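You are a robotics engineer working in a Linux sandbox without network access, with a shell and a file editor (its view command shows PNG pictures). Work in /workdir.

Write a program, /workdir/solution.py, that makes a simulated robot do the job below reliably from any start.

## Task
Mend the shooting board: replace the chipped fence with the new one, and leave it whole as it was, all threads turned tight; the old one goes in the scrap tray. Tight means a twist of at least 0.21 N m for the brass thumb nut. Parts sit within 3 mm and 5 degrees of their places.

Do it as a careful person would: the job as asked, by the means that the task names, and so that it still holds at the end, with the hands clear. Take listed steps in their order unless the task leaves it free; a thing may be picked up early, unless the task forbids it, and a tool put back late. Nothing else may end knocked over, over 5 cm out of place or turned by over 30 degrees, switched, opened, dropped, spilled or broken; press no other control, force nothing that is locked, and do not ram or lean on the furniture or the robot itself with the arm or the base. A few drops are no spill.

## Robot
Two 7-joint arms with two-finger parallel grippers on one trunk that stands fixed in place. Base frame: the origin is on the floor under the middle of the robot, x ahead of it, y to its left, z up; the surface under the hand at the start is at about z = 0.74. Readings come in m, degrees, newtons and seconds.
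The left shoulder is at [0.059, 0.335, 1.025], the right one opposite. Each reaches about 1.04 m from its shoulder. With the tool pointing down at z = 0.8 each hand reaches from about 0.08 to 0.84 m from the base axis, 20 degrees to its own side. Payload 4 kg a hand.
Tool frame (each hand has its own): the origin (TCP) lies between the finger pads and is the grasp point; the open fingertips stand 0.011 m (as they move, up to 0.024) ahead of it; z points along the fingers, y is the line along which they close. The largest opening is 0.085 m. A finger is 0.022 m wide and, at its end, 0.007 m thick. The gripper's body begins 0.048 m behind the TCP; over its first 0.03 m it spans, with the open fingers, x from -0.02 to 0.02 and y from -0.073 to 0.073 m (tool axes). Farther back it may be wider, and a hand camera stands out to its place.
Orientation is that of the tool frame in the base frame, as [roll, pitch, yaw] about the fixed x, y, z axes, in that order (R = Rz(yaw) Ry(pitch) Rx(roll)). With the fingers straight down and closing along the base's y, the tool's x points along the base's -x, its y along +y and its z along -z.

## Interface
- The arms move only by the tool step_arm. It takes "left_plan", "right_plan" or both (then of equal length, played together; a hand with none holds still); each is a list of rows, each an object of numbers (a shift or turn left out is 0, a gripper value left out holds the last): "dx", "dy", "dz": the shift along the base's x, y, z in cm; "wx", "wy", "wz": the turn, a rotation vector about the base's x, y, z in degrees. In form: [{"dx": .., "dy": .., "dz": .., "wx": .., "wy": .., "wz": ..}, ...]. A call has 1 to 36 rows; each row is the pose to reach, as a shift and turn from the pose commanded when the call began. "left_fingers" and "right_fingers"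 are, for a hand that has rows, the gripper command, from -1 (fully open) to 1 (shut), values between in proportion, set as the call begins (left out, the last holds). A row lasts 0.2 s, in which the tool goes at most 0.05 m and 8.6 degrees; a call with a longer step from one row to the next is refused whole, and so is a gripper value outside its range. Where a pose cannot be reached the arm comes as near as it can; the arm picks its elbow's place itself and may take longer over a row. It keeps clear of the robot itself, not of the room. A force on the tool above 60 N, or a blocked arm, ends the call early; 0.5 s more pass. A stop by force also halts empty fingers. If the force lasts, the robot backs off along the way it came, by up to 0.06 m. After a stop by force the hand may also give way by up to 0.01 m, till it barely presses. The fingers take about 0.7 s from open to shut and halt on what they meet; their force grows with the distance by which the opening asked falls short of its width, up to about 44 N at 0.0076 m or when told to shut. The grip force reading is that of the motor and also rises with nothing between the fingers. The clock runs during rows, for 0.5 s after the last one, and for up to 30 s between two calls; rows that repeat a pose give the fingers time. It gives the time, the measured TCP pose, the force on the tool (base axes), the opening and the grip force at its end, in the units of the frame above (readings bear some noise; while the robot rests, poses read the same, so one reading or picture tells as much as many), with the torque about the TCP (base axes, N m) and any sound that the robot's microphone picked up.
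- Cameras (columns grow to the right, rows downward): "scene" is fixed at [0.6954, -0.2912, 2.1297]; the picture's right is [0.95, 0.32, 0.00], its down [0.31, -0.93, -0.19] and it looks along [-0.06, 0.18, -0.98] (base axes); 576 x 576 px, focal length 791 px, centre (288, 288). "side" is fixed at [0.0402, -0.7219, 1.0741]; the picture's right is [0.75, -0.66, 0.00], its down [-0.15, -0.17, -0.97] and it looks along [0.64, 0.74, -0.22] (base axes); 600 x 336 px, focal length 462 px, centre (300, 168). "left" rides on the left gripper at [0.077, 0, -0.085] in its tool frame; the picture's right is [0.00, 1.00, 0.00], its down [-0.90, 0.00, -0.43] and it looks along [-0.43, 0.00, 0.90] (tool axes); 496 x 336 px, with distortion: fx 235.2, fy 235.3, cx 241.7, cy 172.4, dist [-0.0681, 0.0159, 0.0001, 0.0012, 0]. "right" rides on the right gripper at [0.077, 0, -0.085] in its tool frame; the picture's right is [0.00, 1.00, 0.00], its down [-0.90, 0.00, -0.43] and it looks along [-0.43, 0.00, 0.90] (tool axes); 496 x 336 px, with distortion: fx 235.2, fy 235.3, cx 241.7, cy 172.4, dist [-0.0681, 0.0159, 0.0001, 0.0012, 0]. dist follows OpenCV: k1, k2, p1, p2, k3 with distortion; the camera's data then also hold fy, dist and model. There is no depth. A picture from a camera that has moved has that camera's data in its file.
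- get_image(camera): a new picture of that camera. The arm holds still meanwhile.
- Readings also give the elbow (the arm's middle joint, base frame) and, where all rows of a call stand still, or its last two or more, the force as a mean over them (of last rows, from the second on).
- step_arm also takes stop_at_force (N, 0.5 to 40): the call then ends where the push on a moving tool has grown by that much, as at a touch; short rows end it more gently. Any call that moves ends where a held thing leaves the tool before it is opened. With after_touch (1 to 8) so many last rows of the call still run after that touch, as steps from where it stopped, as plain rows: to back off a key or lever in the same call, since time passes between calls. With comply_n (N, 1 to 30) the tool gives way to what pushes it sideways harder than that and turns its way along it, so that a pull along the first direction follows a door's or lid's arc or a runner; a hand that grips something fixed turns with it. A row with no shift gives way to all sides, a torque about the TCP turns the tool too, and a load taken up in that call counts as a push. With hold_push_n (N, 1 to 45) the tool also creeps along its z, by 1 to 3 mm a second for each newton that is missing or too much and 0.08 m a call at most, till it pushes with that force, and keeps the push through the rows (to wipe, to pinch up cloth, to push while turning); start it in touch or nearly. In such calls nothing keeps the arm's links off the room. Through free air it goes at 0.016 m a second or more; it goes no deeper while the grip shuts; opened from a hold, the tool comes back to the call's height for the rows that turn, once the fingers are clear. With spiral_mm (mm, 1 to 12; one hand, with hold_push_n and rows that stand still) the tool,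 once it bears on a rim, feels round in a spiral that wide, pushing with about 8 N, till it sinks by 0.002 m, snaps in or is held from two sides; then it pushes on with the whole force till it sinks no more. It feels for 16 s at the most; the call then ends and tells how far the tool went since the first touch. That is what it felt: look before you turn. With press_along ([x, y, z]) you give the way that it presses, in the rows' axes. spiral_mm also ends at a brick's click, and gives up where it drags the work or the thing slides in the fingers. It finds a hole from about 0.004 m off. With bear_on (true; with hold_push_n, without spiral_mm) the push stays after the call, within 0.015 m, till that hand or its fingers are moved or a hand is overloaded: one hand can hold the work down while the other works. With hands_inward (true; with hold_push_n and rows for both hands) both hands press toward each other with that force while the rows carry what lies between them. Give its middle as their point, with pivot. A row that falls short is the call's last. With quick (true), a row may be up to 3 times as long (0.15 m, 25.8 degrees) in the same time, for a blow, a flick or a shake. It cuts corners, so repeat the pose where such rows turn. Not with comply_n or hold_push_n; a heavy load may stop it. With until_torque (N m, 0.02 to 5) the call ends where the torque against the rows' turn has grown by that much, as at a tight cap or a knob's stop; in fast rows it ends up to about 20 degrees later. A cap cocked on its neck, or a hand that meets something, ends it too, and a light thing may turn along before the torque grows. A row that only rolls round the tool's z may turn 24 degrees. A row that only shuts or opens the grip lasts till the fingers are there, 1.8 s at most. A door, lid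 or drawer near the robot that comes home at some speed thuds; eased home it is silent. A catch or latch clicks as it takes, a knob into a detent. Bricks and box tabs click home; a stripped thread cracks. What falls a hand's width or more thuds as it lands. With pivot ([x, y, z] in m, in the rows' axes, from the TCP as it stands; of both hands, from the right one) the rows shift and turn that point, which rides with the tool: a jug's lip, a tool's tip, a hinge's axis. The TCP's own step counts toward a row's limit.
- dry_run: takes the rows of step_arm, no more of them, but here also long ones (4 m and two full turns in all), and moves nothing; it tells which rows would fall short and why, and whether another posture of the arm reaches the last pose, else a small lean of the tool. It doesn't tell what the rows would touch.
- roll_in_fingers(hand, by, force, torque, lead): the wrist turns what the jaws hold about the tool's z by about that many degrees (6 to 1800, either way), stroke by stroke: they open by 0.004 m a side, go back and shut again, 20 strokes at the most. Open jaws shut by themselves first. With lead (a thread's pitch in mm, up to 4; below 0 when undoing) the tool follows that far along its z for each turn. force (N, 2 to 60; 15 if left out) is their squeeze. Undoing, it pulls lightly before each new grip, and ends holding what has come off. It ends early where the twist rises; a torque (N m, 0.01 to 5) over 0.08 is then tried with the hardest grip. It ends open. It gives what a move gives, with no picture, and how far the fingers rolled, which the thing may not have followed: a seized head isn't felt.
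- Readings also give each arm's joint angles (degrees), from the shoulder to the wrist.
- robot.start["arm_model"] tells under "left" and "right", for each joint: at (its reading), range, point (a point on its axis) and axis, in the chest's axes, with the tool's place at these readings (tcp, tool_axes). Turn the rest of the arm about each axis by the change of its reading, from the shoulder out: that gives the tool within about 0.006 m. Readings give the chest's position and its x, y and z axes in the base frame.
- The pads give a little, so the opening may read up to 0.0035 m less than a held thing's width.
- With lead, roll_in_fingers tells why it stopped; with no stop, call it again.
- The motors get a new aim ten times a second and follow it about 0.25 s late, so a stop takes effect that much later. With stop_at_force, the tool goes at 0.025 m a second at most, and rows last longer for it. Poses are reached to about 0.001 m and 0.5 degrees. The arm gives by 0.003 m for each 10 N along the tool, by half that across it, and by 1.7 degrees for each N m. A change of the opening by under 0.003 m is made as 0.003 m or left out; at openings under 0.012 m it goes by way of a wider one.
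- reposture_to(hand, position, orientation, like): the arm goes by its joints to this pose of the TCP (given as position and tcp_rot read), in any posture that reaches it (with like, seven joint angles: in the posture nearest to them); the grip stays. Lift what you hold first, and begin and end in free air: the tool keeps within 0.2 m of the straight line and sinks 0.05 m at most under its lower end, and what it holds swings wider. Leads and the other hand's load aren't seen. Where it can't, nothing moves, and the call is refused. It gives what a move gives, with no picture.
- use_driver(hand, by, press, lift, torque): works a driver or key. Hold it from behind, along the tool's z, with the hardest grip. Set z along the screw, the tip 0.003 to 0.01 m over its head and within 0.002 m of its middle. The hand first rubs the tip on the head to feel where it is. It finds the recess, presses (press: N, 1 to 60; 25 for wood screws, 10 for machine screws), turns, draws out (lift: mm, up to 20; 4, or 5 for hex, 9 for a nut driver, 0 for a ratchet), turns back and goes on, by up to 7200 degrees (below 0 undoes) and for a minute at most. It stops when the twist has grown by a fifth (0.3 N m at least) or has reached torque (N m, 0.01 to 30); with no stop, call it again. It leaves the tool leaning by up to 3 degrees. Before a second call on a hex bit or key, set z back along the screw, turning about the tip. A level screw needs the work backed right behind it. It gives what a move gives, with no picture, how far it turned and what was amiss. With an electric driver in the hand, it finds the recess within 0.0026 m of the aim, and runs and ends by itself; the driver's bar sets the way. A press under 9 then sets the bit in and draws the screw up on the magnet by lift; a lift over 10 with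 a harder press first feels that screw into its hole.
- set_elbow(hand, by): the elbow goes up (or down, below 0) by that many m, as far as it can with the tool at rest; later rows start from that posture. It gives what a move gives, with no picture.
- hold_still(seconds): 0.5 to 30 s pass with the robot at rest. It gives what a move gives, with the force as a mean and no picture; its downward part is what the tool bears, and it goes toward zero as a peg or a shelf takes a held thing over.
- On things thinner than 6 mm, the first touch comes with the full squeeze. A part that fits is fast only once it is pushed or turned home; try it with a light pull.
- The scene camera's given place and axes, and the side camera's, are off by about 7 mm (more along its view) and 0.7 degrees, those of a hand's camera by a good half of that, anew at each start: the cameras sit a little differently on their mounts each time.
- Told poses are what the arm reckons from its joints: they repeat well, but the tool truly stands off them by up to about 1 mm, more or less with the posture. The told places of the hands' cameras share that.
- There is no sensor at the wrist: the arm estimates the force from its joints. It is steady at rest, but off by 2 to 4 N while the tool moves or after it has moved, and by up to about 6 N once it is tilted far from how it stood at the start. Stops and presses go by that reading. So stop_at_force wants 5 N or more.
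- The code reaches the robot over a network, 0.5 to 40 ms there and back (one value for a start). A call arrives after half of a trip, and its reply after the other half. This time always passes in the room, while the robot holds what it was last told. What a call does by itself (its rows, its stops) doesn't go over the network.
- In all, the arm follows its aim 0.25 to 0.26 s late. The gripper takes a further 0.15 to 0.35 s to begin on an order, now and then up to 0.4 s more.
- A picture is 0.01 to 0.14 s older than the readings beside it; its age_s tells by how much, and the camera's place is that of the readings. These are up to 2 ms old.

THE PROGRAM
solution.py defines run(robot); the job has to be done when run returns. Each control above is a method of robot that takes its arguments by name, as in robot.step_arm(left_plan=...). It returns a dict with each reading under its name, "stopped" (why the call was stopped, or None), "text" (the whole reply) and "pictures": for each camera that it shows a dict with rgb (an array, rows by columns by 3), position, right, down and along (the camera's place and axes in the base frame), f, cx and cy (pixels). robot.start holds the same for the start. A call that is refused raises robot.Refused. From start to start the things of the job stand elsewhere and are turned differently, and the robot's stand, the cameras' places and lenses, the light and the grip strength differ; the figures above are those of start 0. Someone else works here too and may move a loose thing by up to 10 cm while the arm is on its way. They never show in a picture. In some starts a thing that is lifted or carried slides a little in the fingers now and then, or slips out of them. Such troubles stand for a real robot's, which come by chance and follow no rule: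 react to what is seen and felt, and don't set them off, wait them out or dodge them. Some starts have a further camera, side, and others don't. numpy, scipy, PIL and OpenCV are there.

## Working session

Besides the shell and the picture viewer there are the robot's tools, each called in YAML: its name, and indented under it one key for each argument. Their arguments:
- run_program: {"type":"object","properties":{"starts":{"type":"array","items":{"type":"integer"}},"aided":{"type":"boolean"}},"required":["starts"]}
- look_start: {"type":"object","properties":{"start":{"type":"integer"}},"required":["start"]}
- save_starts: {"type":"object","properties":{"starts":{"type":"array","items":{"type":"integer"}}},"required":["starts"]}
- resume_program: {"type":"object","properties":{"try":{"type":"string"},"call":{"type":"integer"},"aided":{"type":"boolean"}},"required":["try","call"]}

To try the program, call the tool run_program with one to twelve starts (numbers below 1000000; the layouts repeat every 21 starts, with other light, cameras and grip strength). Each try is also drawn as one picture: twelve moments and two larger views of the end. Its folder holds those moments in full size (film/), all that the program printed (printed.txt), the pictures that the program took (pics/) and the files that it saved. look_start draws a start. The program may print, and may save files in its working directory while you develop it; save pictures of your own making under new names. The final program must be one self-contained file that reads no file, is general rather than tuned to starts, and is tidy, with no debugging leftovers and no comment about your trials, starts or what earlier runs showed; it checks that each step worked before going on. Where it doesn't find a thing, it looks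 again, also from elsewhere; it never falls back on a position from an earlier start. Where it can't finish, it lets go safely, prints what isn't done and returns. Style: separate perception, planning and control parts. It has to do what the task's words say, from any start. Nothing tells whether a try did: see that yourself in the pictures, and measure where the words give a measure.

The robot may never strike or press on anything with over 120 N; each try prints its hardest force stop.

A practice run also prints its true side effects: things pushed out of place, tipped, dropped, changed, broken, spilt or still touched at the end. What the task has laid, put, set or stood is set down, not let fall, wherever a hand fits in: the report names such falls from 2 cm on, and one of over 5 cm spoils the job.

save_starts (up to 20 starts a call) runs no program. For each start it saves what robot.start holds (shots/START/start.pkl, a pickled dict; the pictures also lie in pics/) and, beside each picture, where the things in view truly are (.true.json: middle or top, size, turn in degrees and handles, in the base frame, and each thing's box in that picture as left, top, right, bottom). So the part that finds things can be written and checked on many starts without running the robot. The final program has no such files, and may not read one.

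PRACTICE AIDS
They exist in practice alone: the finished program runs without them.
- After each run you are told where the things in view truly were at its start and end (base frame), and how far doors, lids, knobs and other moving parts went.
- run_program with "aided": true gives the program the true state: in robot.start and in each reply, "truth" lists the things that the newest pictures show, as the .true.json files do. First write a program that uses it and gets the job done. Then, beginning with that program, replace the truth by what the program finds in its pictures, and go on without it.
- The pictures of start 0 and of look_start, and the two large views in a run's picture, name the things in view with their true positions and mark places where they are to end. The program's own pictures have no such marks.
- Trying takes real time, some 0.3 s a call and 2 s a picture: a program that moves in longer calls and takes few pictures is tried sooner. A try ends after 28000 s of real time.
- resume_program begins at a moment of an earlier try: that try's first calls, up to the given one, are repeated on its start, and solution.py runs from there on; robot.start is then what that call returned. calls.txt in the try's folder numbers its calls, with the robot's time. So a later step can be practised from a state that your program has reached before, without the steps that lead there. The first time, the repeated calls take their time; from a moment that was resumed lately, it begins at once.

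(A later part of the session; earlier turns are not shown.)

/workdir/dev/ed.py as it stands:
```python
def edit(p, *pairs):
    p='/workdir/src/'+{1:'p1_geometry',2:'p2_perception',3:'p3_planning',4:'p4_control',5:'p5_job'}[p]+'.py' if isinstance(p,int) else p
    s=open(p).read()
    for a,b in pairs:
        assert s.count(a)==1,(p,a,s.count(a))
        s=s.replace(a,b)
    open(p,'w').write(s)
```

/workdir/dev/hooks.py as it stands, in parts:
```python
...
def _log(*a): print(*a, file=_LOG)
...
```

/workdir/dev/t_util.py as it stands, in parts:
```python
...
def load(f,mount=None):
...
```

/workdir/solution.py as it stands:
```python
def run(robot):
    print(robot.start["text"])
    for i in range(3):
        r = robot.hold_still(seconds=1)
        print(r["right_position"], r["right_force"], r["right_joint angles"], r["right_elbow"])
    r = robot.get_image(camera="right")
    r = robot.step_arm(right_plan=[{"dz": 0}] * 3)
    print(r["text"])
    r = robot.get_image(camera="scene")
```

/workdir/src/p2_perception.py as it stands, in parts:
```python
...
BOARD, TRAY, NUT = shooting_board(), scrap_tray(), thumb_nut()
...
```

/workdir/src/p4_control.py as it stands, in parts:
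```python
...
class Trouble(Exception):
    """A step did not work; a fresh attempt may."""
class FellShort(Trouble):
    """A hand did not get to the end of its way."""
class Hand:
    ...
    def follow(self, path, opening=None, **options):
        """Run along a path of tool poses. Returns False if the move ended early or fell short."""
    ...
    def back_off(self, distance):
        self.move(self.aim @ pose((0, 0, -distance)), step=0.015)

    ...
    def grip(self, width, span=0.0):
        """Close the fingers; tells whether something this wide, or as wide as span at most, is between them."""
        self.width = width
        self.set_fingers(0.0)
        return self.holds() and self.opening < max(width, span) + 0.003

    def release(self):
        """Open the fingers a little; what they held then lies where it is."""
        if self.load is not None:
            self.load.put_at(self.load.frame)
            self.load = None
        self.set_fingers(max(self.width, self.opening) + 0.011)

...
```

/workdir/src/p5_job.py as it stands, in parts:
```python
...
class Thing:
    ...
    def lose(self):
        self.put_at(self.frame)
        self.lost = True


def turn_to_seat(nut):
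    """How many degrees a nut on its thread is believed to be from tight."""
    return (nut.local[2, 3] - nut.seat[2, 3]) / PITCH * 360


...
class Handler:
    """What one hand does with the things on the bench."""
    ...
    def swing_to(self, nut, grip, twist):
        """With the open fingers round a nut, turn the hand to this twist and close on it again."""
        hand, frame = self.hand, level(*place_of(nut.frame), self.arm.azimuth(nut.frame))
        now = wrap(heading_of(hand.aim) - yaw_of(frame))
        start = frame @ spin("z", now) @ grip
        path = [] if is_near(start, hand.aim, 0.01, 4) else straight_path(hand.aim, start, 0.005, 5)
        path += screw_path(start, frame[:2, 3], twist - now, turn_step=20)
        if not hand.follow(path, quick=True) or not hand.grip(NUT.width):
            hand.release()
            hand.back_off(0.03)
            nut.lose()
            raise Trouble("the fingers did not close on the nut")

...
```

```bash
cd /workdir && python3 - <<'EOF'
exec(open('/workdir/dev/ed.py').read())
edit(5,('''        if not hand.follow(path, quick=True) or not hand.grip(NUT.width):
            hand.release()
''','''        if not hand.follow(path, quick=True):
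            hand.back_off(0.03)
            raise FellShort("the hand does not get round the nut")
        if not hand.grip(NUT.width):
            hand.release()
'''))
EOF
cat dev/hooks.py; cat dev/build.sh; cat dev/x_shift.py; ls runs/038_start126/state*; grep -n "^def discover" -A48 src/p2_perception.py; grep -n "^def settled" -A25 src/p2_perception.py
```

```text
# ---------------- development hooks ----------------
import pickle, sys, time as _time, traceback
_LOG = open('log.txt', 'w', buffering=1)
def _log(*a): print(*a, file=_LOG)
def _r(v, n=1): return np.round(np.asarray(v, float), n).tolist()
_MM = np.repeat([1e3, 1], 3)
class _Rec:
    def __init__(s, robot):
        s._robot = robot; s.start = robot.start; s.Refused = robot.Refused; s.n = CALL0; s.last = robot.start; s.truth = []; s.job = None
    def step_arm(s, **kw):
        s.n += 1
        o = s._robot.step_arm(**kw); s.last = o; return o
    def reposture_to(s, **kw):
        s.n += 1
        o = s._robot.reposture_to(**kw); s.last = o; _log(f'{s.n:4d} REPOSTURE', o['text'][:150].replace('\n', ' '), o[kw['hand'] + '_joint angles']); return o
    def get_image(s, **kw):
        s.n += 1
        o = s._robot.get_image(**kw); s.truth = o.get('truth', [])
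        pickle.dump((o, s.last, _state(s.job)), open(f'p{s.n:04d}_{kw["camera"]}.pkl', 'wb'))
        _log(f'{s.n:4d} PIC', kw['camera'], ' '.join(f"{t['name'].split()[-1] if 'fence' not in t['name'] else t['name'][:3]}{_r(np.array(t['centre'])*1e3,0)}/{t['yaw']:.0f}/{t['tilt']}".replace('.0','').replace(' ','') for t in s.truth if 'centre' in t and 'leaf' not in t['name']))
        return o
def _state(job):
    H = (job.left.hand, job.right.hand)
    car = {id(job.bench.board): 'board', id(H[0]): 'left', id(H[1]): 'right'}
    return dict(things=[(car.get(id(t.carrier)), t.local, t.lost, t.fitted) for t in job.bench.things],
                hands={h.name: (h.aim, h.mount, h.calibrated, None if h.load is None else job.bench.things.index(h.load), h.width) for h in H})
def _restore(job, st):
    car = {'board': job.bench.board, 'left': job.left.hand, 'right': job.right.hand, None: None}
    for t, (c, l, lost, fitted) in zip(job.bench.things, st['things']): t.carrier, t.local, t.lost, t.fitted = car[c], l, lost, fitted
    for h in (job.left.hand, job.right.hand):
        h.aim, h.mount, h.calibrated, i, h.width = st['hands'][h.name]; h.load = None if i is None else job.bench.things[i]
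_follow = Hand.follow
def _f(self, path, opening=None, **o):
    who = '<'.join(f.name for f in traceback.extract_stack()[-2:-5:-1])
    try: return _follow(self, path, opening, **o)
    finally:
        R = self.robot; L = R.last; h = self.name
        _log(f"{R.n:4d} {L['time']:.0f}s {h[0]} {who} n{len(path)} p{_r(place_of(self.frame)*1e3)} h{heading_of(self.frame):.0f} e{_r(difference(self.frame, self.aim)*_MM)} F{_r(self.force)} Tz{self.torque[2]} o{self.opening*1e3:.1f}/{L[h+'_gripper_force']:.0f} q{[int(q) for q in L[h+'_joint angles']]}".replace(', ', ','), L.get('heard') or '', (L['stopped'] or '')[:110])
Hand.follow = _f
_fit = fit_pose
def fit_pose(view, kind, guess, spread, others=(), **k):
    F = _fit(view, kind, guess, spread, others, **k)
    who = traceback.extract_stack()[-2].name
    if not who.startswith('<') and who != 'discover':
        _log(f"       fit {who} {_fs(kind, F)} d{_r(difference(F.frame, guess)*_MM)}".replace(', ', ','))
    return F
def _fs(kind, F):
    if F.frame is None: return kind.name + ' none'
    return f"{kind.name} s{F.support:.2f} c{F.colour:.2f}/{F.spill:.2f} m{_r(transform(F.frame, UP*kind.height/2)*1e3)} y{yaw_of(F.frame):.1f} t{tilt_of(F.frame):.0f}".replace(', ', ',')
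_disc = discover
def discover(view, kind, others, *a):
    t = _time.time(); F = _disc(view, kind, others, *(() if globals().get("NOHINT") else a)); _log(f"       discover {_fs(kind, F)} {_time.time()-t:.1f}s"); return F
_cal = calibrate_mount
def calibrate_mount(*a):
    m, b, mis = _cal(*a); _log('       mount', _r(difference(m, np.eye(4))*_MM, 2), _r(place_of(b)*1e3), round(yaw_of(b), 2), 'misfit', round(mis, 1)); return m, b, mis
_attempt = Job.attempt
def _a(self, step):
    R = self.robot
    def wrapped():
        pickle.dump(_state(self), open(f'state{R.n:04d}.pkl', 'wb'))
        name = next((n for n, s in self._steps if s == step), 'other')
        _log(f'==== {name} at call {R.n} t={R.last["time"]:.0f} real={_time.time()-_T0:.0f}')
        try: return step()
        except Exception as e: _log('!!!!', repr(e)); raise
    return _attempt(self, wrapped)
Job.attempt = _a
_T0 = _time.time()
def run(robot):
    R = _Rec(robot); job = R.job = Job(R)
    if STATE: _restore(job, pickle.load(open(STATE, 'rb')) if 'state' in STATE else pickle.load(open(STATE, 'rb'))[2])
    job._steps = job.steps()[FIRST:LAST]
    job.steps = lambda: list(job._steps)
    (globals().get('special') or Job.run)(job)
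    print('sim', R.last['time'], 'calls', R.n, 'real', round(_time.time() - _T0))
#!/bin/sh
# build.sh final | build.sh dev [FIRST LAST [STATE CALL0]]
cd /workdir
cat src/p*.py > solution.py
if [ "$1" = dev ]; then
  printf '\nFIRST, LAST, STATE, CALL0 = %s, %s, "%s", %s\n' "${2:-0}" "${3:-99}" "${4:-}" "${5:-0}" >> solution.py
  cat dev/hooks.py $EXTRA >> solution.py
fi
python3 -c "import ast;ast.parse(open('solution.py').read())" && wc -l solution.py

import zlib
_SH = {}
def _rng(R):
    if 'rng' not in _SH: _SH['rng'] = np.random.default_rng(zlib.crc32(R.start['pictures']['scene']['rgb'].tobytes()))
    return _SH['rng']
def _shift(handler, thing, why):
    rng = _rng(handler.hand.robot)
    if thing.lost or _SH.get(id(thing), 0) >= 2: return
    _SH[id(thing)] = _SH.get(id(thing), 0) + 1
    a, d = rng.uniform(0, 2 * np.pi), rng.uniform(0.02, 0.10)
    turn = rng.uniform(-20, 20) if thing.kind is not BOARD else rng.uniform(-5, 5)
    frame = displaced(thing.frame, np.array([d * np.cos(a), d * np.sin(a), 0, 0, 0, turn]))
    if thing.seat is not None:
        z = handler.bench.terrain(thing).heights([place_of(frame)])[0]
        frame = raised(frame, z - thing.kind.lowest_z(frame))
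    _log('#### shifted belief of', thing.kind.name, why, round(d * 1e3), round(np.degrees(a)), round(turn))
    print('shifted', thing.kind.name, why, round(d * 1e3))
    handler.bench.lay(thing, frame)
_find = Handler.find
def _find2(self, thing):
    rng = _rng(self.hand.robot)
    if not thing.fitted and rng.random() < 0.5: _shift(self, thing, 'before find')
    elif thing.fitted and rng.random() < 0.12: _shift(self, self.bench.board, 'before find')
    return _find(self, thing)
Handler.find = _find2
runs/038_start126/state0000.pkl
runs/038_start126/state0014.pkl
runs/038_start126/state0076.pkl
runs/038_start126/state0151.pkl
runs/038_start126/state0163.pkl
runs/038_start126/state0175.pkl
runs/038_start126/state0187.pkl
runs/038_start126/state0199.pkl
runs/038_start126/state0211.pkl
runs/038_start126/state0223.pkl
runs/038_start126/state0235.pkl
runs/038_start126/state0247.pkl
runs/038_start126/state0255.pkl
369:def discover(view, kind, others, hints=()):
370-    """Search a picture for a thing, however it may lie: where its colour shows, and at the places of hints.
371-
372-    Returns the best fit.
373-    """
374-    eye, terrain = place_of(view.camera), Terrain(others)
375-
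376-    def is_plausible(fit):
377-        middle = transform(fit.frame, [kind.middle])
378-        buried = kind.falls and terrain.rise_for(middle, -0.004) > 0.008
379-        return fit.colour > 0.3 and not buried and not in_line_with_its_like(view, kind, middle, others)[0]
380-
381-    turn = 15 if kind is NUT else 6 if kind.falls else 1
382-    spread = (0.008, 0.008, 0.008, turn, turn, max(turn, 4))
383-    spots = [(*transform(hint, kind.middle)[:2], kind.lowest_z(hint), yaw_of(hint)) for hint in hints]
384-    for point, yaw in likely_places(view, kind, TABLE_Z + kind.height + 0.015 * bool(kind.falls), others):
385-        for height in (0, BOARD_TOP, 0.056, STUD_TOP)[:4 if kind.falls else 1]:
386-            x, y, _ = eye + (point - eye) * (TABLE_Z + height + kind.height - eye[2]) / (point[2] - eye[2])
387-            if terrain.heights([(x, y)], kind.length / 2)[0] > TABLE_Z + height - 0.015:
388-                spots.append((x, y, TABLE_Z + height, yaw))
389-    fits = []
390-    for attitudes in ([np.eye(4)], kind.falls):
391-        guesses = [kind.resting(x, y, z, spin("z", yaw) @ attitude) for x, y, z, yaw in spots for attitude in attitudes]
392-        pairs = [(fit_pose(view, kind, guess, spread, others), guess) for guess in guesses]
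393-        pairs.sort(key=lambda pair: -pair[0].lengthwise_support)
394-        fits += [fit for fit, _ in pairs]
395-        fits += [fit_pose(view, kind, guess @ pose((share * kind.length, 0, 0)), spread, others)
396-                 for _, guess in pairs[:3] for share in (-0.08, -0.04, 0.04, 0.08)]
397-        best = best_fit(filter(is_plausible, fits))
398-        if best.support > 0.9 and best.colour > 0.8:
399-            break
400-    return best if best.frame is None else settled(view, kind, best, others)
401-
402-
403-def calibrate_mount(views, fits):
404-    """How a hand's camera really sits, from the board's fitted pose in views from several sides.
405-
406-    Returns the correction to the camera's told pose, the board's pose and the largest misfit left.
407-    """
408-    noise = np.diag(np.repeat([0.0005, 0.1], 3) ** 2)
409-    sightings = [(view.told, inverse(view.camera) @ fit.frame, np.linalg.cholesky(9 * fit.covariance + noise))
410-                 for view, fit in zip(views, fits)]
411-
412-    def unpack(values):
413-        return displaced(np.eye(4), values[:6]), level(values[6], values[7], TABLE_Z, values[8])
414-
415-    def misfits(values):
416-        mount, board = unpack(values)
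417-        errors = [np.linalg.solve(spread, difference(told @ mount @ seen, board)) for told, seen, spread in sightings]
353:def settled(view, kind, fit, others):
354-    """The fit made again for a part at rest on what is under it, unless the part is seen to be propped up."""
355-    if not kind.falls:
356-        return fit
357-    eye, terrain = place_of(view.camera), Terrain(others)
358-    guess = resting_like(kind, fit.frame, eye, terrain)
359-    rest = fit_pose(view, kind, guess, np.repeat([0.002, 0.5], 3), others, reaches=(5, 3, 2, 2))
360-    sunk = transform(fit.frame, kind.middle)[2] < transform(guess, kind.middle)[2] - 0.004
361-    if sunk or rest.merit > fit.merit - 0.12:
362-        rest.frame = resting_like(kind, rest.frame, eye, terrain)
363-        return rest
364-    if kind is not NUT and fit.frame[2, 2] < 0:    # a block is the same either way up
365-        fit.frame = fit.frame @ pose(kind.middle) @ spin("x", 180) @ pose(-kind.middle)
366-    return fit
367-
368-
369-def discover(view, kind, others, hints=()):
370-    """Search a picture for a thing, however it may lie: where its colour shows, and at the places of hints.
371-
372-    Returns the best fit.
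373-    """
374-    eye, terrain = place_of(view.camera), Terrain(others)
375-
376-    def is_plausible(fit):
377-        middle = transform(fit.frame, [kind.middle])
378-        buried = kind.falls and terrain.rise_for(middle, -0.004) > 0.008
```

```bash
cd /workdir && python3 - <<'EOF'
import pickle,numpy as np
st=pickle.load(open('runs/038_start126/state0151.pkl','rb'))
th=st['things']; print([(t[0],t[2],t[3]) for t in th])
c,l,lost,f=th[6]
th[6]=(None,th[0][1]@l,True,False)
pickle.dump(st,open('out/state_126_lost.pkl','wb'))
EOF
dev/build.sh dev 2 4 /workdir/out/state_126_lost.pkl 151
```

```text
[(None, False, False), (None, False, False), ('board', False, True), (None, False, False), ('board', False, True), ('board', False, False), ('board', False, True)]
1885 solution.py
```

resume_program:
  try: "038_start126"
  call: 151
  aided: true

```text
start 126: the program ran to its end; ended at 471 s after 74 calls; force stops 0; side effects: none; picture: runs/040_start126/film.png
truly, at the start (base frame, m): new fence middle [0.644, -0.346, 0.752], turned -10.0 degrees; clamping bar middle [0.67, -0.085, 0.803], turned -90.0 degrees; brass thumb nut middle [0.62, -0.085, 0.818], turned -90.0 degrees; brass thumb nut middle [0.72, -0.085, 0.818], turned -90.0 degrees; chipped fence middle [0.67, -0.085, 0.784], turned -90.0 degrees; scrap tray top [0.645, 0.247, 0.746], turned -90.0 degrees; scrap tray middle [0.645, 0.247, 0.756], turned -90.0 degrees; shooting board middle [0.64, -0.015, 0.781], turned -90.0 degrees
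truly, at the end (base frame, m): new fence middle [0.644, -0.346, 0.752], turned -10.0 degrees; clamping bar middle [0.671, -0.151, 0.779], turned -90.0 degrees; brass thumb nut middle [0.632, -0.014, 0.78], turned 44.0 degrees; brass thumb nut middle [0.702, -0.015, 0.78], turned -19.0 degrees; chipped fence middle [0.671, -0.085, 0.784], turned -90.0 degrees; scrap tray top [0.645, 0.247, 0.746], turned -90.0 degrees; scrap tray middle [0.645, 0.247, 0.756], turned -90.0 degrees
The board is mended.
sim 470.7 calls 225 real 134
```

```bash
cd /workdir && cat > dev/x_grip.py <<'EOF'

import zlib
_G = {}
_swing = Handler.swing_to
def _swing2(self, nut, grip, twist):
    R = self.hand.robot
    if 'rng' not in _G:
        _G['rng'] = rng = np.random.default_rng(zlib.crc32(R.start['pictures']['scene']['rgb'].tobytes()))
        _G['n'] = {True: 0, False: 0}
        _G['at'] = {True: int(rng.integers(1, 19)), False: int(rng.integers(1, 19))}
    _swing(self, nut, grip, twist)
    k = twist < 0
    _G['n'][k] += 1
    if _G['n'][k] == _G['at'][k]:
        _log('#### pretended failed grip at', round(turn_to_seat(nut)))
        print('pretend', 'unscrew' if k else 'tighten', round(turn_to_seat(nut)))
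        self.hand.release(); self.hand.back_off(0.03); nut.lose()
        raise Trouble("the fingers did not close on the nut")
Handler.swing_to = _swing2
EOF
EXTRA=dev/x_grip.py dev/build.sh dev
```

```text
1904 solution.py
```

run_program:
  starts: [126,96,127,97,135,90,88,93,87,76,80,117]
  aided: true

```text
start 126: the program ran to its end; ended at 473 s after 267 calls; force stops 0; side effects: shoot nut0 on the floor; picture: runs/041_start126/film.png
truly, at the start (base frame, m): new fence middle [0.644, -0.346, 0.752], turned -10.0 degrees; clamping bar middle [0.67, -0.085, 0.803], turned -90.0 degrees; brass thumb nut middle [0.62, -0.085, 0.818], turned -90.0 degrees; brass thumb nut middle [0.72, -0.085, 0.818], turned -90.0 degrees; chipped fence middle [0.67, -0.085, 0.784], turned -90.0 degrees; scrap tray top [0.645, 0.247, 0.746], turned -90.0 degrees; scrap tray middle [0.645, 0.247, 0.756], turned -90.0 degrees; shooting board middle [0.64, -0.015, 0.781], turned -90.0 degrees
truly, at the end (base frame, m): new fence middle [0.644, -0.346, 0.752], turned -10.0 degrees; clamping bar middle [0.67, -0.085, 0.803], turned -90.0 degrees; brass thumb nut middle [-0.209, -3.225, 0.015], turned -101.0 degrees; brass thumb nut middle [0.72, -0.085, 0.818], turned -90.0 degrees; chipped fence middle [0.67, -0.085, 0.784], turned -90.0 degrees; scrap tray top [0.645, 0.247, 0.746], turned -90.0 degrees; scrap tray middle [0.645, 0.247, 0.756], turned -90.0 degrees
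pretend unscrew 480
Trouble: the fingers did not close on the nut.
Trouble: the nut is on its thread.
Trouble: the thumb nut left the fingers.
Trouble: the thumb nut is nowhere to be seen.
Trouble: the thumb nut is nowhere to be seen.
Trouble: the thumb nut is nowhere to be seen.
Trouble: the thumb nut is nowhere to be seen.
Trouble: the thumb nut is nowhere to be seen.
Trouble: the thumb nut is nowhere to be seen.
Trouble: the thumb nut is nowhere to be seen.
Not done: take off the near nut; take off the far nut; take off the clamping bar; take off the chipped fence; lay the chipped fence in the scrap tray; fit the new fence; fit the clamping bar; screw on and tighten the far nut; screw on and tighten the near nut; check the mended board.
sim 472.8 calls 267 real 581

start 96: the program ran to its end; ended at 1191 s after 689 calls; force stops 0; side effects: none; picture: runs/041_start96/film.png
truly, at the start (base frame, m): new fence middle [0.781, -0.425, 0.752], turned -158.0 degrees; clamping bar middle [0.72, -0.185, 0.803], turned -90.0 degrees; brass thumb nut middle [0.67, -0.185, 0.818], turned -90.0 degrees; brass thumb nut middle [0.77, -0.185, 0.818], turned -90.0 degrees; chipped fence middle [0.72, -0.185, 0.784], turned -90.0 degrees; scrap tray top [0.695, 0.147, 0.746], turned -90.0 degrees; scrap tray middle [0.695, 0.147, 0.756], turned -90.0 degrees; shooting board middle [0.69, -0.115, 0.781], turned -90.0 degrees
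truly, at the end (base frame, m): new fence middle [0.716, -0.187, 0.784], turned -91.0 degrees; clamping bar middle [0.716, -0.188, 0.803], turned -91.0 degrees; brass thumb nut middle [0.666, -0.187, 0.818], turned 3.0 degrees; brass thumb nut middle [0.766, -0.188, 0.818], turned -100.0 degrees; chipped fence middle [0.695, 0.147, 0.758], turned -90.0 degrees; scrap tray top [0.695, 0.147, 0.746], turned -90.0 degrees
pretend unscrew 480
Trouble: the fingers did not close on the nut.
Trouble: the nut is on its thread.
pretend tighten 890
Trouble: the fingers did not close on the nut.
Trouble: the nut is on its thread.
The board is mended.
sim 1190.6 calls 689 real 1286

start 127: the program ran to its end; ended at 1007 s after 549 calls; force stops 0; side effects: none; picture: runs/041_start127/film.png
truly, at the start (base frame, m): new fence middle [0.751, -0.366, 0.752], turned -26.0 degrees; clamping bar middle [0.67, -0.135, 0.803], turned -90.0 degrees; brass thumb nut middle [0.62, -0.135, 0.818], turned -90.0 degrees; brass thumb nut middle [0.72, -0.135, 0.818], turned -90.0 degrees; chipped fence middle [0.67, -0.135, 0.784], turned -90.0 degrees; scrap tray top [0.645, 0.197, 0.746], turned -90.0 degrees; shooting board middle [0.64, -0.065, 0.781], turned -90.0 degrees; scrap tray middle [0.645, 0.197, 0.756], turned -90.0 degrees
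truly, at the end (base frame, m): new fence middle [0.669, -0.136, 0.784], turned -90.0 degrees; clamping bar middle [0.67, -0.135, 0.803], turned -90.0 degrees; brass thumb nut middle [0.62, -0.135, 0.818], turned 125.0 degrees; brass thumb nut middle [0.72, -0.135, 0.818], turned 130.0 degrees; chipped fence middle [0.644, 0.197, 0.758], turned -90.0 degrees; scrap tray top [0.645, 0.197, 0.746], turned -90.0 degrees; scrap tray middle [0.645, 0.197, 0.756], turned -90.0 degrees
pretend unscrew 1680
Trouble: the fingers did not close on the nut.
Trouble: the nut is on its thread.
pretend tighten 1130
Trouble: the fingers did not close on the nut.
Trouble: the nut is on its thread.
The board is mended.
sim 1006.9 calls 549 real 1182

start 97: the program ran to its end; ended at 1197 s after 669 calls; force stops 0; side effects: none; picture: runs/041_start97/film.png
truly, at the start (base frame, m): new fence middle [0.597, -0.207, 0.752], turned 91.0 degrees; clamping bar middle [0.67, -0.035, 0.803], turned -90.0 degrees; brass thumb nut middle [0.62, -0.035, 0.818], turned -90.0 degrees; brass thumb nut middle [0.72, -0.035, 0.818], turned -90.0 degrees; chipped fence middle [0.67, -0.035, 0.784], turned -90.0 degrees; scrap tray top [0.645, 0.297, 0.746], turned -90.0 degrees; scrap tray middle [0.645, 0.297, 0.756], turned -90.0 degrees; shooting board middle [0.64, 0.035, 0.781], turned -90.0 degrees
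truly, at the end (base frame, m): new fence middle [0.67, -0.035, 0.784], turned 90.0 degrees; clamping bar middle [0.671, -0.035, 0.803], turned -90.0 degrees; brass thumb nut middle [0.62, -0.036, 0.818], turned 127.0 degrees; brass thumb nut middle [0.72, -0.036, 0.818], turned -113.0 degrees; chipped fence middle [0.644, 0.297, 0.758], turned -90.0 degrees; scrap tray top [0.645, 0.297, 0.746], turned -90.0 degrees; scrap tray middle [0.645, 0.297, 0.756], turned -90.0 degrees
pretend unscrew 1680
Trouble: the fingers did not close on the nut.
Trouble: the nut is on its thread.
pretend tighten 130
Trouble: the fingers did not close on the nut.
Trouble: the nut is on its thread.
The board is mended.
sim 1197.2 calls 669 real 1346

start 135: the program ran to its end; ended at 1150 s after 639 calls; force stops 0; side effects: none; picture: runs/041_start135/film.png
truly, at the start (base frame, m): new fence middle [0.553, -0.356, 0.752], turned 20.0 degrees; clamping bar middle [0.72, -0.135, 0.803], turned -90.0 degrees; brass thumb nut middle [0.67, -0.135, 0.818], turned -90.0 degrees; brass thumb nut middle [0.77, -0.135, 0.818], turned -90.0 degrees; chipped fence middle [0.72, -0.135, 0.784], turned -90.0 degrees; scrap tray top [0.695, 0.197, 0.746], turned -90.0 degrees; scrap tray middle [0.695, 0.197, 0.756], turned -90.0 degrees; shooting board middle [0.69, -0.065, 0.781], turned -90.0 degrees
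truly, at the end (base frame, m): new fence middle [0.72, -0.136, 0.784], turned 90.0 degrees; clamping bar middle [0.721, -0.135, 0.803], turned -90.0 degrees; brass thumb nut middle [0.67, -0.135, 0.818], turned 126.0 degrees; brass thumb nut middle [0.77, -0.135, 0.818], turned -138.0 degrees; chipped fence middle [0.695, 0.197, 0.758], turned -90.0 degrees; scrap tray top [0.695, 0.197, 0.746], turned -90.0 degrees; scrap tray middle [0.695, 0.197, 0.756], turned -90.0 degrees
pretend unscrew 1920
Trouble: the fingers did not close on the nut.
Trouble: the nut is on its thread.
pretend tighten 795
Trouble: the fingers did not close on the nut.
Trouble: the nut is on its thread.
The board is mended.
sim 1150.3 calls 639 real 1277

start 90: the program ran to its end; ended at 1098 s after 679 calls; force stops 0; side effects: none; picture: runs/041_start90/film.png
truly, at the start (base frame, m): new fence middle [0.617, -0.373, 0.752], turned 32.0 degrees; clamping bar middle [0.72, -0.135, 0.803], turned -90.0 degrees; brass thumb nut middle [0.67, -0.135, 0.818], turned -90.0 degrees; brass thumb nut middle [0.77, -0.135, 0.818], turned -90.0 degrees; chipped fence middle [0.72, -0.135, 0.784], turned -90.0 degrees; scrap tray top [0.695, 0.197, 0.746], turned -90.0 degrees; scrap tray middle [0.695, 0.197, 0.756], turned -90.0 degrees; shooting board middle [0.69, -0.065, 0.781], turned -90.0 degrees
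truly, at the end (base frame, m): new fence middle [0.721, -0.135, 0.784], turned 90.0 degrees; clamping bar middle [0.721, -0.135, 0.803], turned -90.0 degrees; brass thumb nut middle [0.67, -0.135, 0.818], turned 131.0 degrees; brass thumb nut middle [0.77, -0.135, 0.818], turned -174.0 degrees; chipped fence middle [0.695, 0.197, 0.758], turned -90.0 degrees; scrap tray top [0.695, 0.197, 0.746], turned -90.0 degrees; scrap tray middle [0.695, 0.197, 0.756], turned -90.0 degrees
pretend unscrew 600
Trouble: the fingers did not close on the nut.
Trouble: the nut is on its thread.
pretend tighten 1860
Trouble: the fingers did not close on the nut.
Trouble: the nut is on its thread.
The board is mended.
sim 1098.3 calls 679 real 1242

start 88: the program ran to its end; ended at 999 s after 570 calls; force stops 0; side effects: none; picture: runs/041_start88/film.png
truly, at the start (base frame, m): new fence middle [0.457, -0.234, 0.752], turned -60.0 degrees; clamping bar middle [0.62, -0.035, 0.803], turned -90.0 degrees; brass thumb nut middle [0.57, -0.035, 0.818], turned -90.0 degrees; brass thumb nut middle [0.67, -0.035, 0.818], turned -90.0 degrees; chipped fence middle [0.62, -0.035, 0.784], turned -90.0 degrees; scrap tray top [0.595, 0.297, 0.746], turned -90.0 degrees; scrap tray middle [0.595, 0.297, 0.756], turned -90.0 degrees; shooting board middle [0.59, 0.035, 0.781], turned -90.0 degrees; shooting board leaflet middle [0.851, 0.105, 0.873], turned -96.0 degrees
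truly, at the end (base frame, m): new fence middle [0.619, -0.036, 0.784], turned -90.0 degrees; clamping bar middle [0.62, -0.035, 0.803], turned -90.0 degrees; brass thumb nut middle [0.57, -0.035, 0.818], turned 125.0 degrees; brass thumb nut middle [0.67, -0.035, 0.818], turned 130.0 degrees; chipped fence middle [0.595, 0.296, 0.758], turned -90.0 degrees; scrap tray top [0.595, 0.297, 0.746], turned -90.0 degrees; scrap tray middle [0.595, 0.297, 0.756], turned -90.0 degrees
pretend unscrew 720
Trouble: the fingers did not close on the nut.
Trouble: the nut is on its thread.
pretend tighten 1610
Trouble: the fingers did not close on the nut.
Trouble: the nut is on its thread.
The board is mended.
sim 998.6 calls 570 real 1143

start 93: the program ran to its end; ended at 1129 s after 654 calls; force stops 0; side effects: none; picture: runs/041_start93/film.png
truly, at the start (base frame, m): new fence middle [0.553, -0.356, 0.752], turned 20.0 degrees; clamping bar middle [0.72, -0.135, 0.803], turned -90.0 degrees; brass thumb nut middle [0.67, -0.135, 0.818], turned -90.0 degrees; brass thumb nut middle [0.77, -0.135, 0.818], turned -90.0 degrees; chipped fence middle [0.72, -0.135, 0.784], turned -90.0 degrees; scrap tray top [0.695, 0.197, 0.746], turned -90.0 degrees; scrap tray middle [0.695, 0.197, 0.756], turned -90.0 degrees; shooting board middle [0.69, -0.065, 0.781], turned -90.0 degrees
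truly, at the end (base frame, m): new fence middle [0.72, -0.135, 0.784], turned 90.0 degrees; clamping bar middle [0.721, -0.135, 0.803], turned -90.0 degrees; brass thumb nut middle [0.67, -0.135, 0.818], turned 131.0 degrees; brass thumb nut middle [0.77, -0.135, 0.818], turned -134.0 degrees; chipped fence middle [0.695, 0.198, 0.758], turned -90.0 degrees; scrap tray top [0.695, 0.197, 0.746], turned -90.0 degrees; scrap tray middle [0.695, 0.197, 0.756], turned -90.0 degrees
pretend unscrew 1040
Trouble: the fingers did not close on the nut.
Trouble: the nut is on its thread.
Trouble: the clamping bar left the fingers.
pretend tighten 1705
Trouble: the fingers did not close on the nut.
Trouble: the nut is on its thread.
The board is mended.
sim 1129.3 calls 654 real 1294

start 87: the program ran to its end; ended at 1293 s after 804 calls; force stops 0; side effects: none; picture: runs/041_start87/film.png
truly, at the start (base frame, m): new fence middle [0.747, -0.285, 0.752], turned -112.0 degrees; clamping bar middle [0.72, -0.085, 0.803], turned -90.0 degrees; brass thumb nut middle [0.67, -0.085, 0.818], turned -90.0 degrees; brass thumb nut middle [0.77, -0.085, 0.818], turned -90.0 degrees; chipped fence middle [0.72, -0.085, 0.784], turned -90.0 degrees; scrap tray top [0.695, 0.247, 0.746], turned -90.0 degrees; scrap tray middle [0.695, 0.247, 0.756], turned -90.0 degrees; shooting board middle [0.69, -0.015, 0.781], turned -90.0 degrees
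truly, at the end (base frame, m): new fence middle [0.721, -0.085, 0.784], turned -90.0 degrees; clamping bar middle [0.72, -0.085, 0.803], turned -90.0 degrees; brass thumb nut middle [0.67, -0.086, 0.818], turned 129.0 degrees; brass thumb nut middle [0.77, -0.086, 0.818], turned -127.0 degrees; chipped fence middle [0.696, 0.247, 0.758], turned -90.0 degrees; scrap tray top [0.695, 0.247, 0.746], turned -90.0 degrees; scrap tray middle [0.695, 0.247, 0.756], turned -90.0 degrees
pretend unscrew 0
Trouble: the fingers did not close on the nut.
Trouble: the nut is on its thread.
Trouble: the clamping bar left the fingers.
pretend tighten 810
Trouble: the fingers did not close on the nut.
Trouble: the nut is on its thread.
The board is mended.
sim 1293.3 calls 804 real 1449

start 76: the program ran to its end; ended at 1163 s after 666 calls; force stops 0; side effects: none; picture: runs/041_start76/film.png
truly, at the start (base frame, m): new fence middle [0.597, -0.207, 0.752], turned 91.0 degrees; clamping bar middle [0.67, -0.035, 0.803], turned -90.0 degrees; brass thumb nut middle [0.62, -0.035, 0.818], turned -90.0 degrees; brass thumb nut middle [0.72, -0.035, 0.818], turned -90.0 degrees; chipped fence middle [0.67, -0.035, 0.784], turned -90.0 degrees; scrap tray top [0.645, 0.297, 0.746], turned -90.0 degrees; scrap tray middle [0.645, 0.297, 0.756], turned -90.0 degrees; shooting board middle [0.64, 0.035, 0.781], turned -90.0 degrees
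truly, at the end (base frame, m): new fence middle [0.668, -0.033, 0.784], turned 88.0 degrees; clamping bar middle [0.668, -0.033, 0.803], turned -91.0 degrees; brass thumb nut middle [0.618, -0.032, 0.818], turned 124.0 degrees; brass thumb nut middle [0.718, -0.035, 0.818], turned -112.0 degrees; chipped fence middle [0.645, 0.297, 0.758], turned -90.0 degrees; scrap tray top [0.645, 0.297, 0.746], turned -90.0 degrees; scrap tray middle [0.645, 0.297, 0.756], turned -90.0 degrees
pretend unscrew 700
Trouble: the fingers did not close on the nut.
Trouble: the nut is on its thread.
pretend tighten 555
Trouble: the fingers did not close on the nut.
Trouble: the nut is on its thread.
The board is mended.
sim 1163.2 calls 666 real 1326

start 80: the program ran to its end; ended at 1181 s after 647 calls; force stops 0; side effects: none; picture: runs/041_start80/film.png
truly, at the start (base frame, m): new fence middle [0.671, -0.325, 0.752], turned 111.0 degrees; clamping bar middle [0.67, -0.135, 0.803], turned -90.0 degrees; brass thumb nut middle [0.62, -0.135, 0.818], turned -90.0 degrees; brass thumb nut middle [0.72, -0.135, 0.818], turned -90.0 degrees; chipped fence middle [0.67, -0.135, 0.784], turned -90.0 degrees; scrap tray top [0.645, 0.197, 0.746], turned -90.0 degrees; scrap tray middle [0.645, 0.197, 0.756], turned -90.0 degrees; shooting board middle [0.64, -0.065, 0.781], turned -90.0 degrees
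truly, at the end (base frame, m): new fence middle [0.669, -0.135, 0.784], turned 89.0 degrees; clamping bar middle [0.67, -0.136, 0.803], turned -90.0 degrees; brass thumb nut middle [0.619, -0.135, 0.818], turned 63.0 degrees; brass thumb nut middle [0.719, -0.136, 0.818], turned 131.0 degrees; chipped fence middle [0.645, 0.196, 0.758], turned -90.0 degrees; scrap tray top [0.645, 0.197, 0.746], turned -90.0 degrees; scrap tray middle [0.645, 0.197, 0.756], turned -90.0 degrees
pretend unscrew 960
Trouble: the fingers did not close on the nut.
Trouble: the nut is on its thread.
Trouble: the clamping bar left the fingers.
Trouble: the new fence left the fingers.
Trouble: the thumb nut left the fingers.
pretend tighten 170
Trouble: the fingers did not close on the nut.
Trouble: the nut is on its thread.
The board is mended.
sim 1180.6 calls 647 real 1335

start 117: the program ran to its end; ended at 1219 s after 721 calls; force stops 0; side effects: none; picture: runs/041_start117/film.png
truly, at the start (base frame, m): new fence middle [0.781, -0.425, 0.752], turned -158.0 degrees; clamping bar middle [0.72, -0.185, 0.803], turned -90.0 degrees; brass thumb nut middle [0.67, -0.185, 0.818], turned -90.0 degrees; brass thumb nut middle [0.77, -0.185, 0.818], turned -90.0 degrees; chipped fence middle [0.72, -0.185, 0.784], turned -90.0 degrees; scrap tray top [0.695, 0.147, 0.746], turned -90.0 degrees; scrap tray middle [0.695, 0.147, 0.756], turned -90.0 degrees; shooting board middle [0.69, -0.115, 0.781], turned -90.0 degrees
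truly, at the end (base frame, m): new fence middle [0.719, -0.186, 0.784], turned -90.0 degrees; clamping bar middle [0.72, -0.185, 0.803], turned -90.0 degrees; brass thumb nut middle [0.67, -0.186, 0.818], turned 5.0 degrees; brass thumb nut middle [0.77, -0.186, 0.818], turned -134.0 degrees; chipped fence middle [0.695, 0.146, 0.758], turned -90.0 degrees; scrap tray top [0.695, 0.147, 0.746], turned -90.0 degrees
pretend unscrew 0
Trouble: the fingers did not close on the nut.
Trouble: the nut is on its thread.
pretend tighten 795
Trouble: the fingers did not close on the nut.
Trouble: the nut is on its thread.
The board is mended.
sim 1218.5 calls 721 real 1353
```

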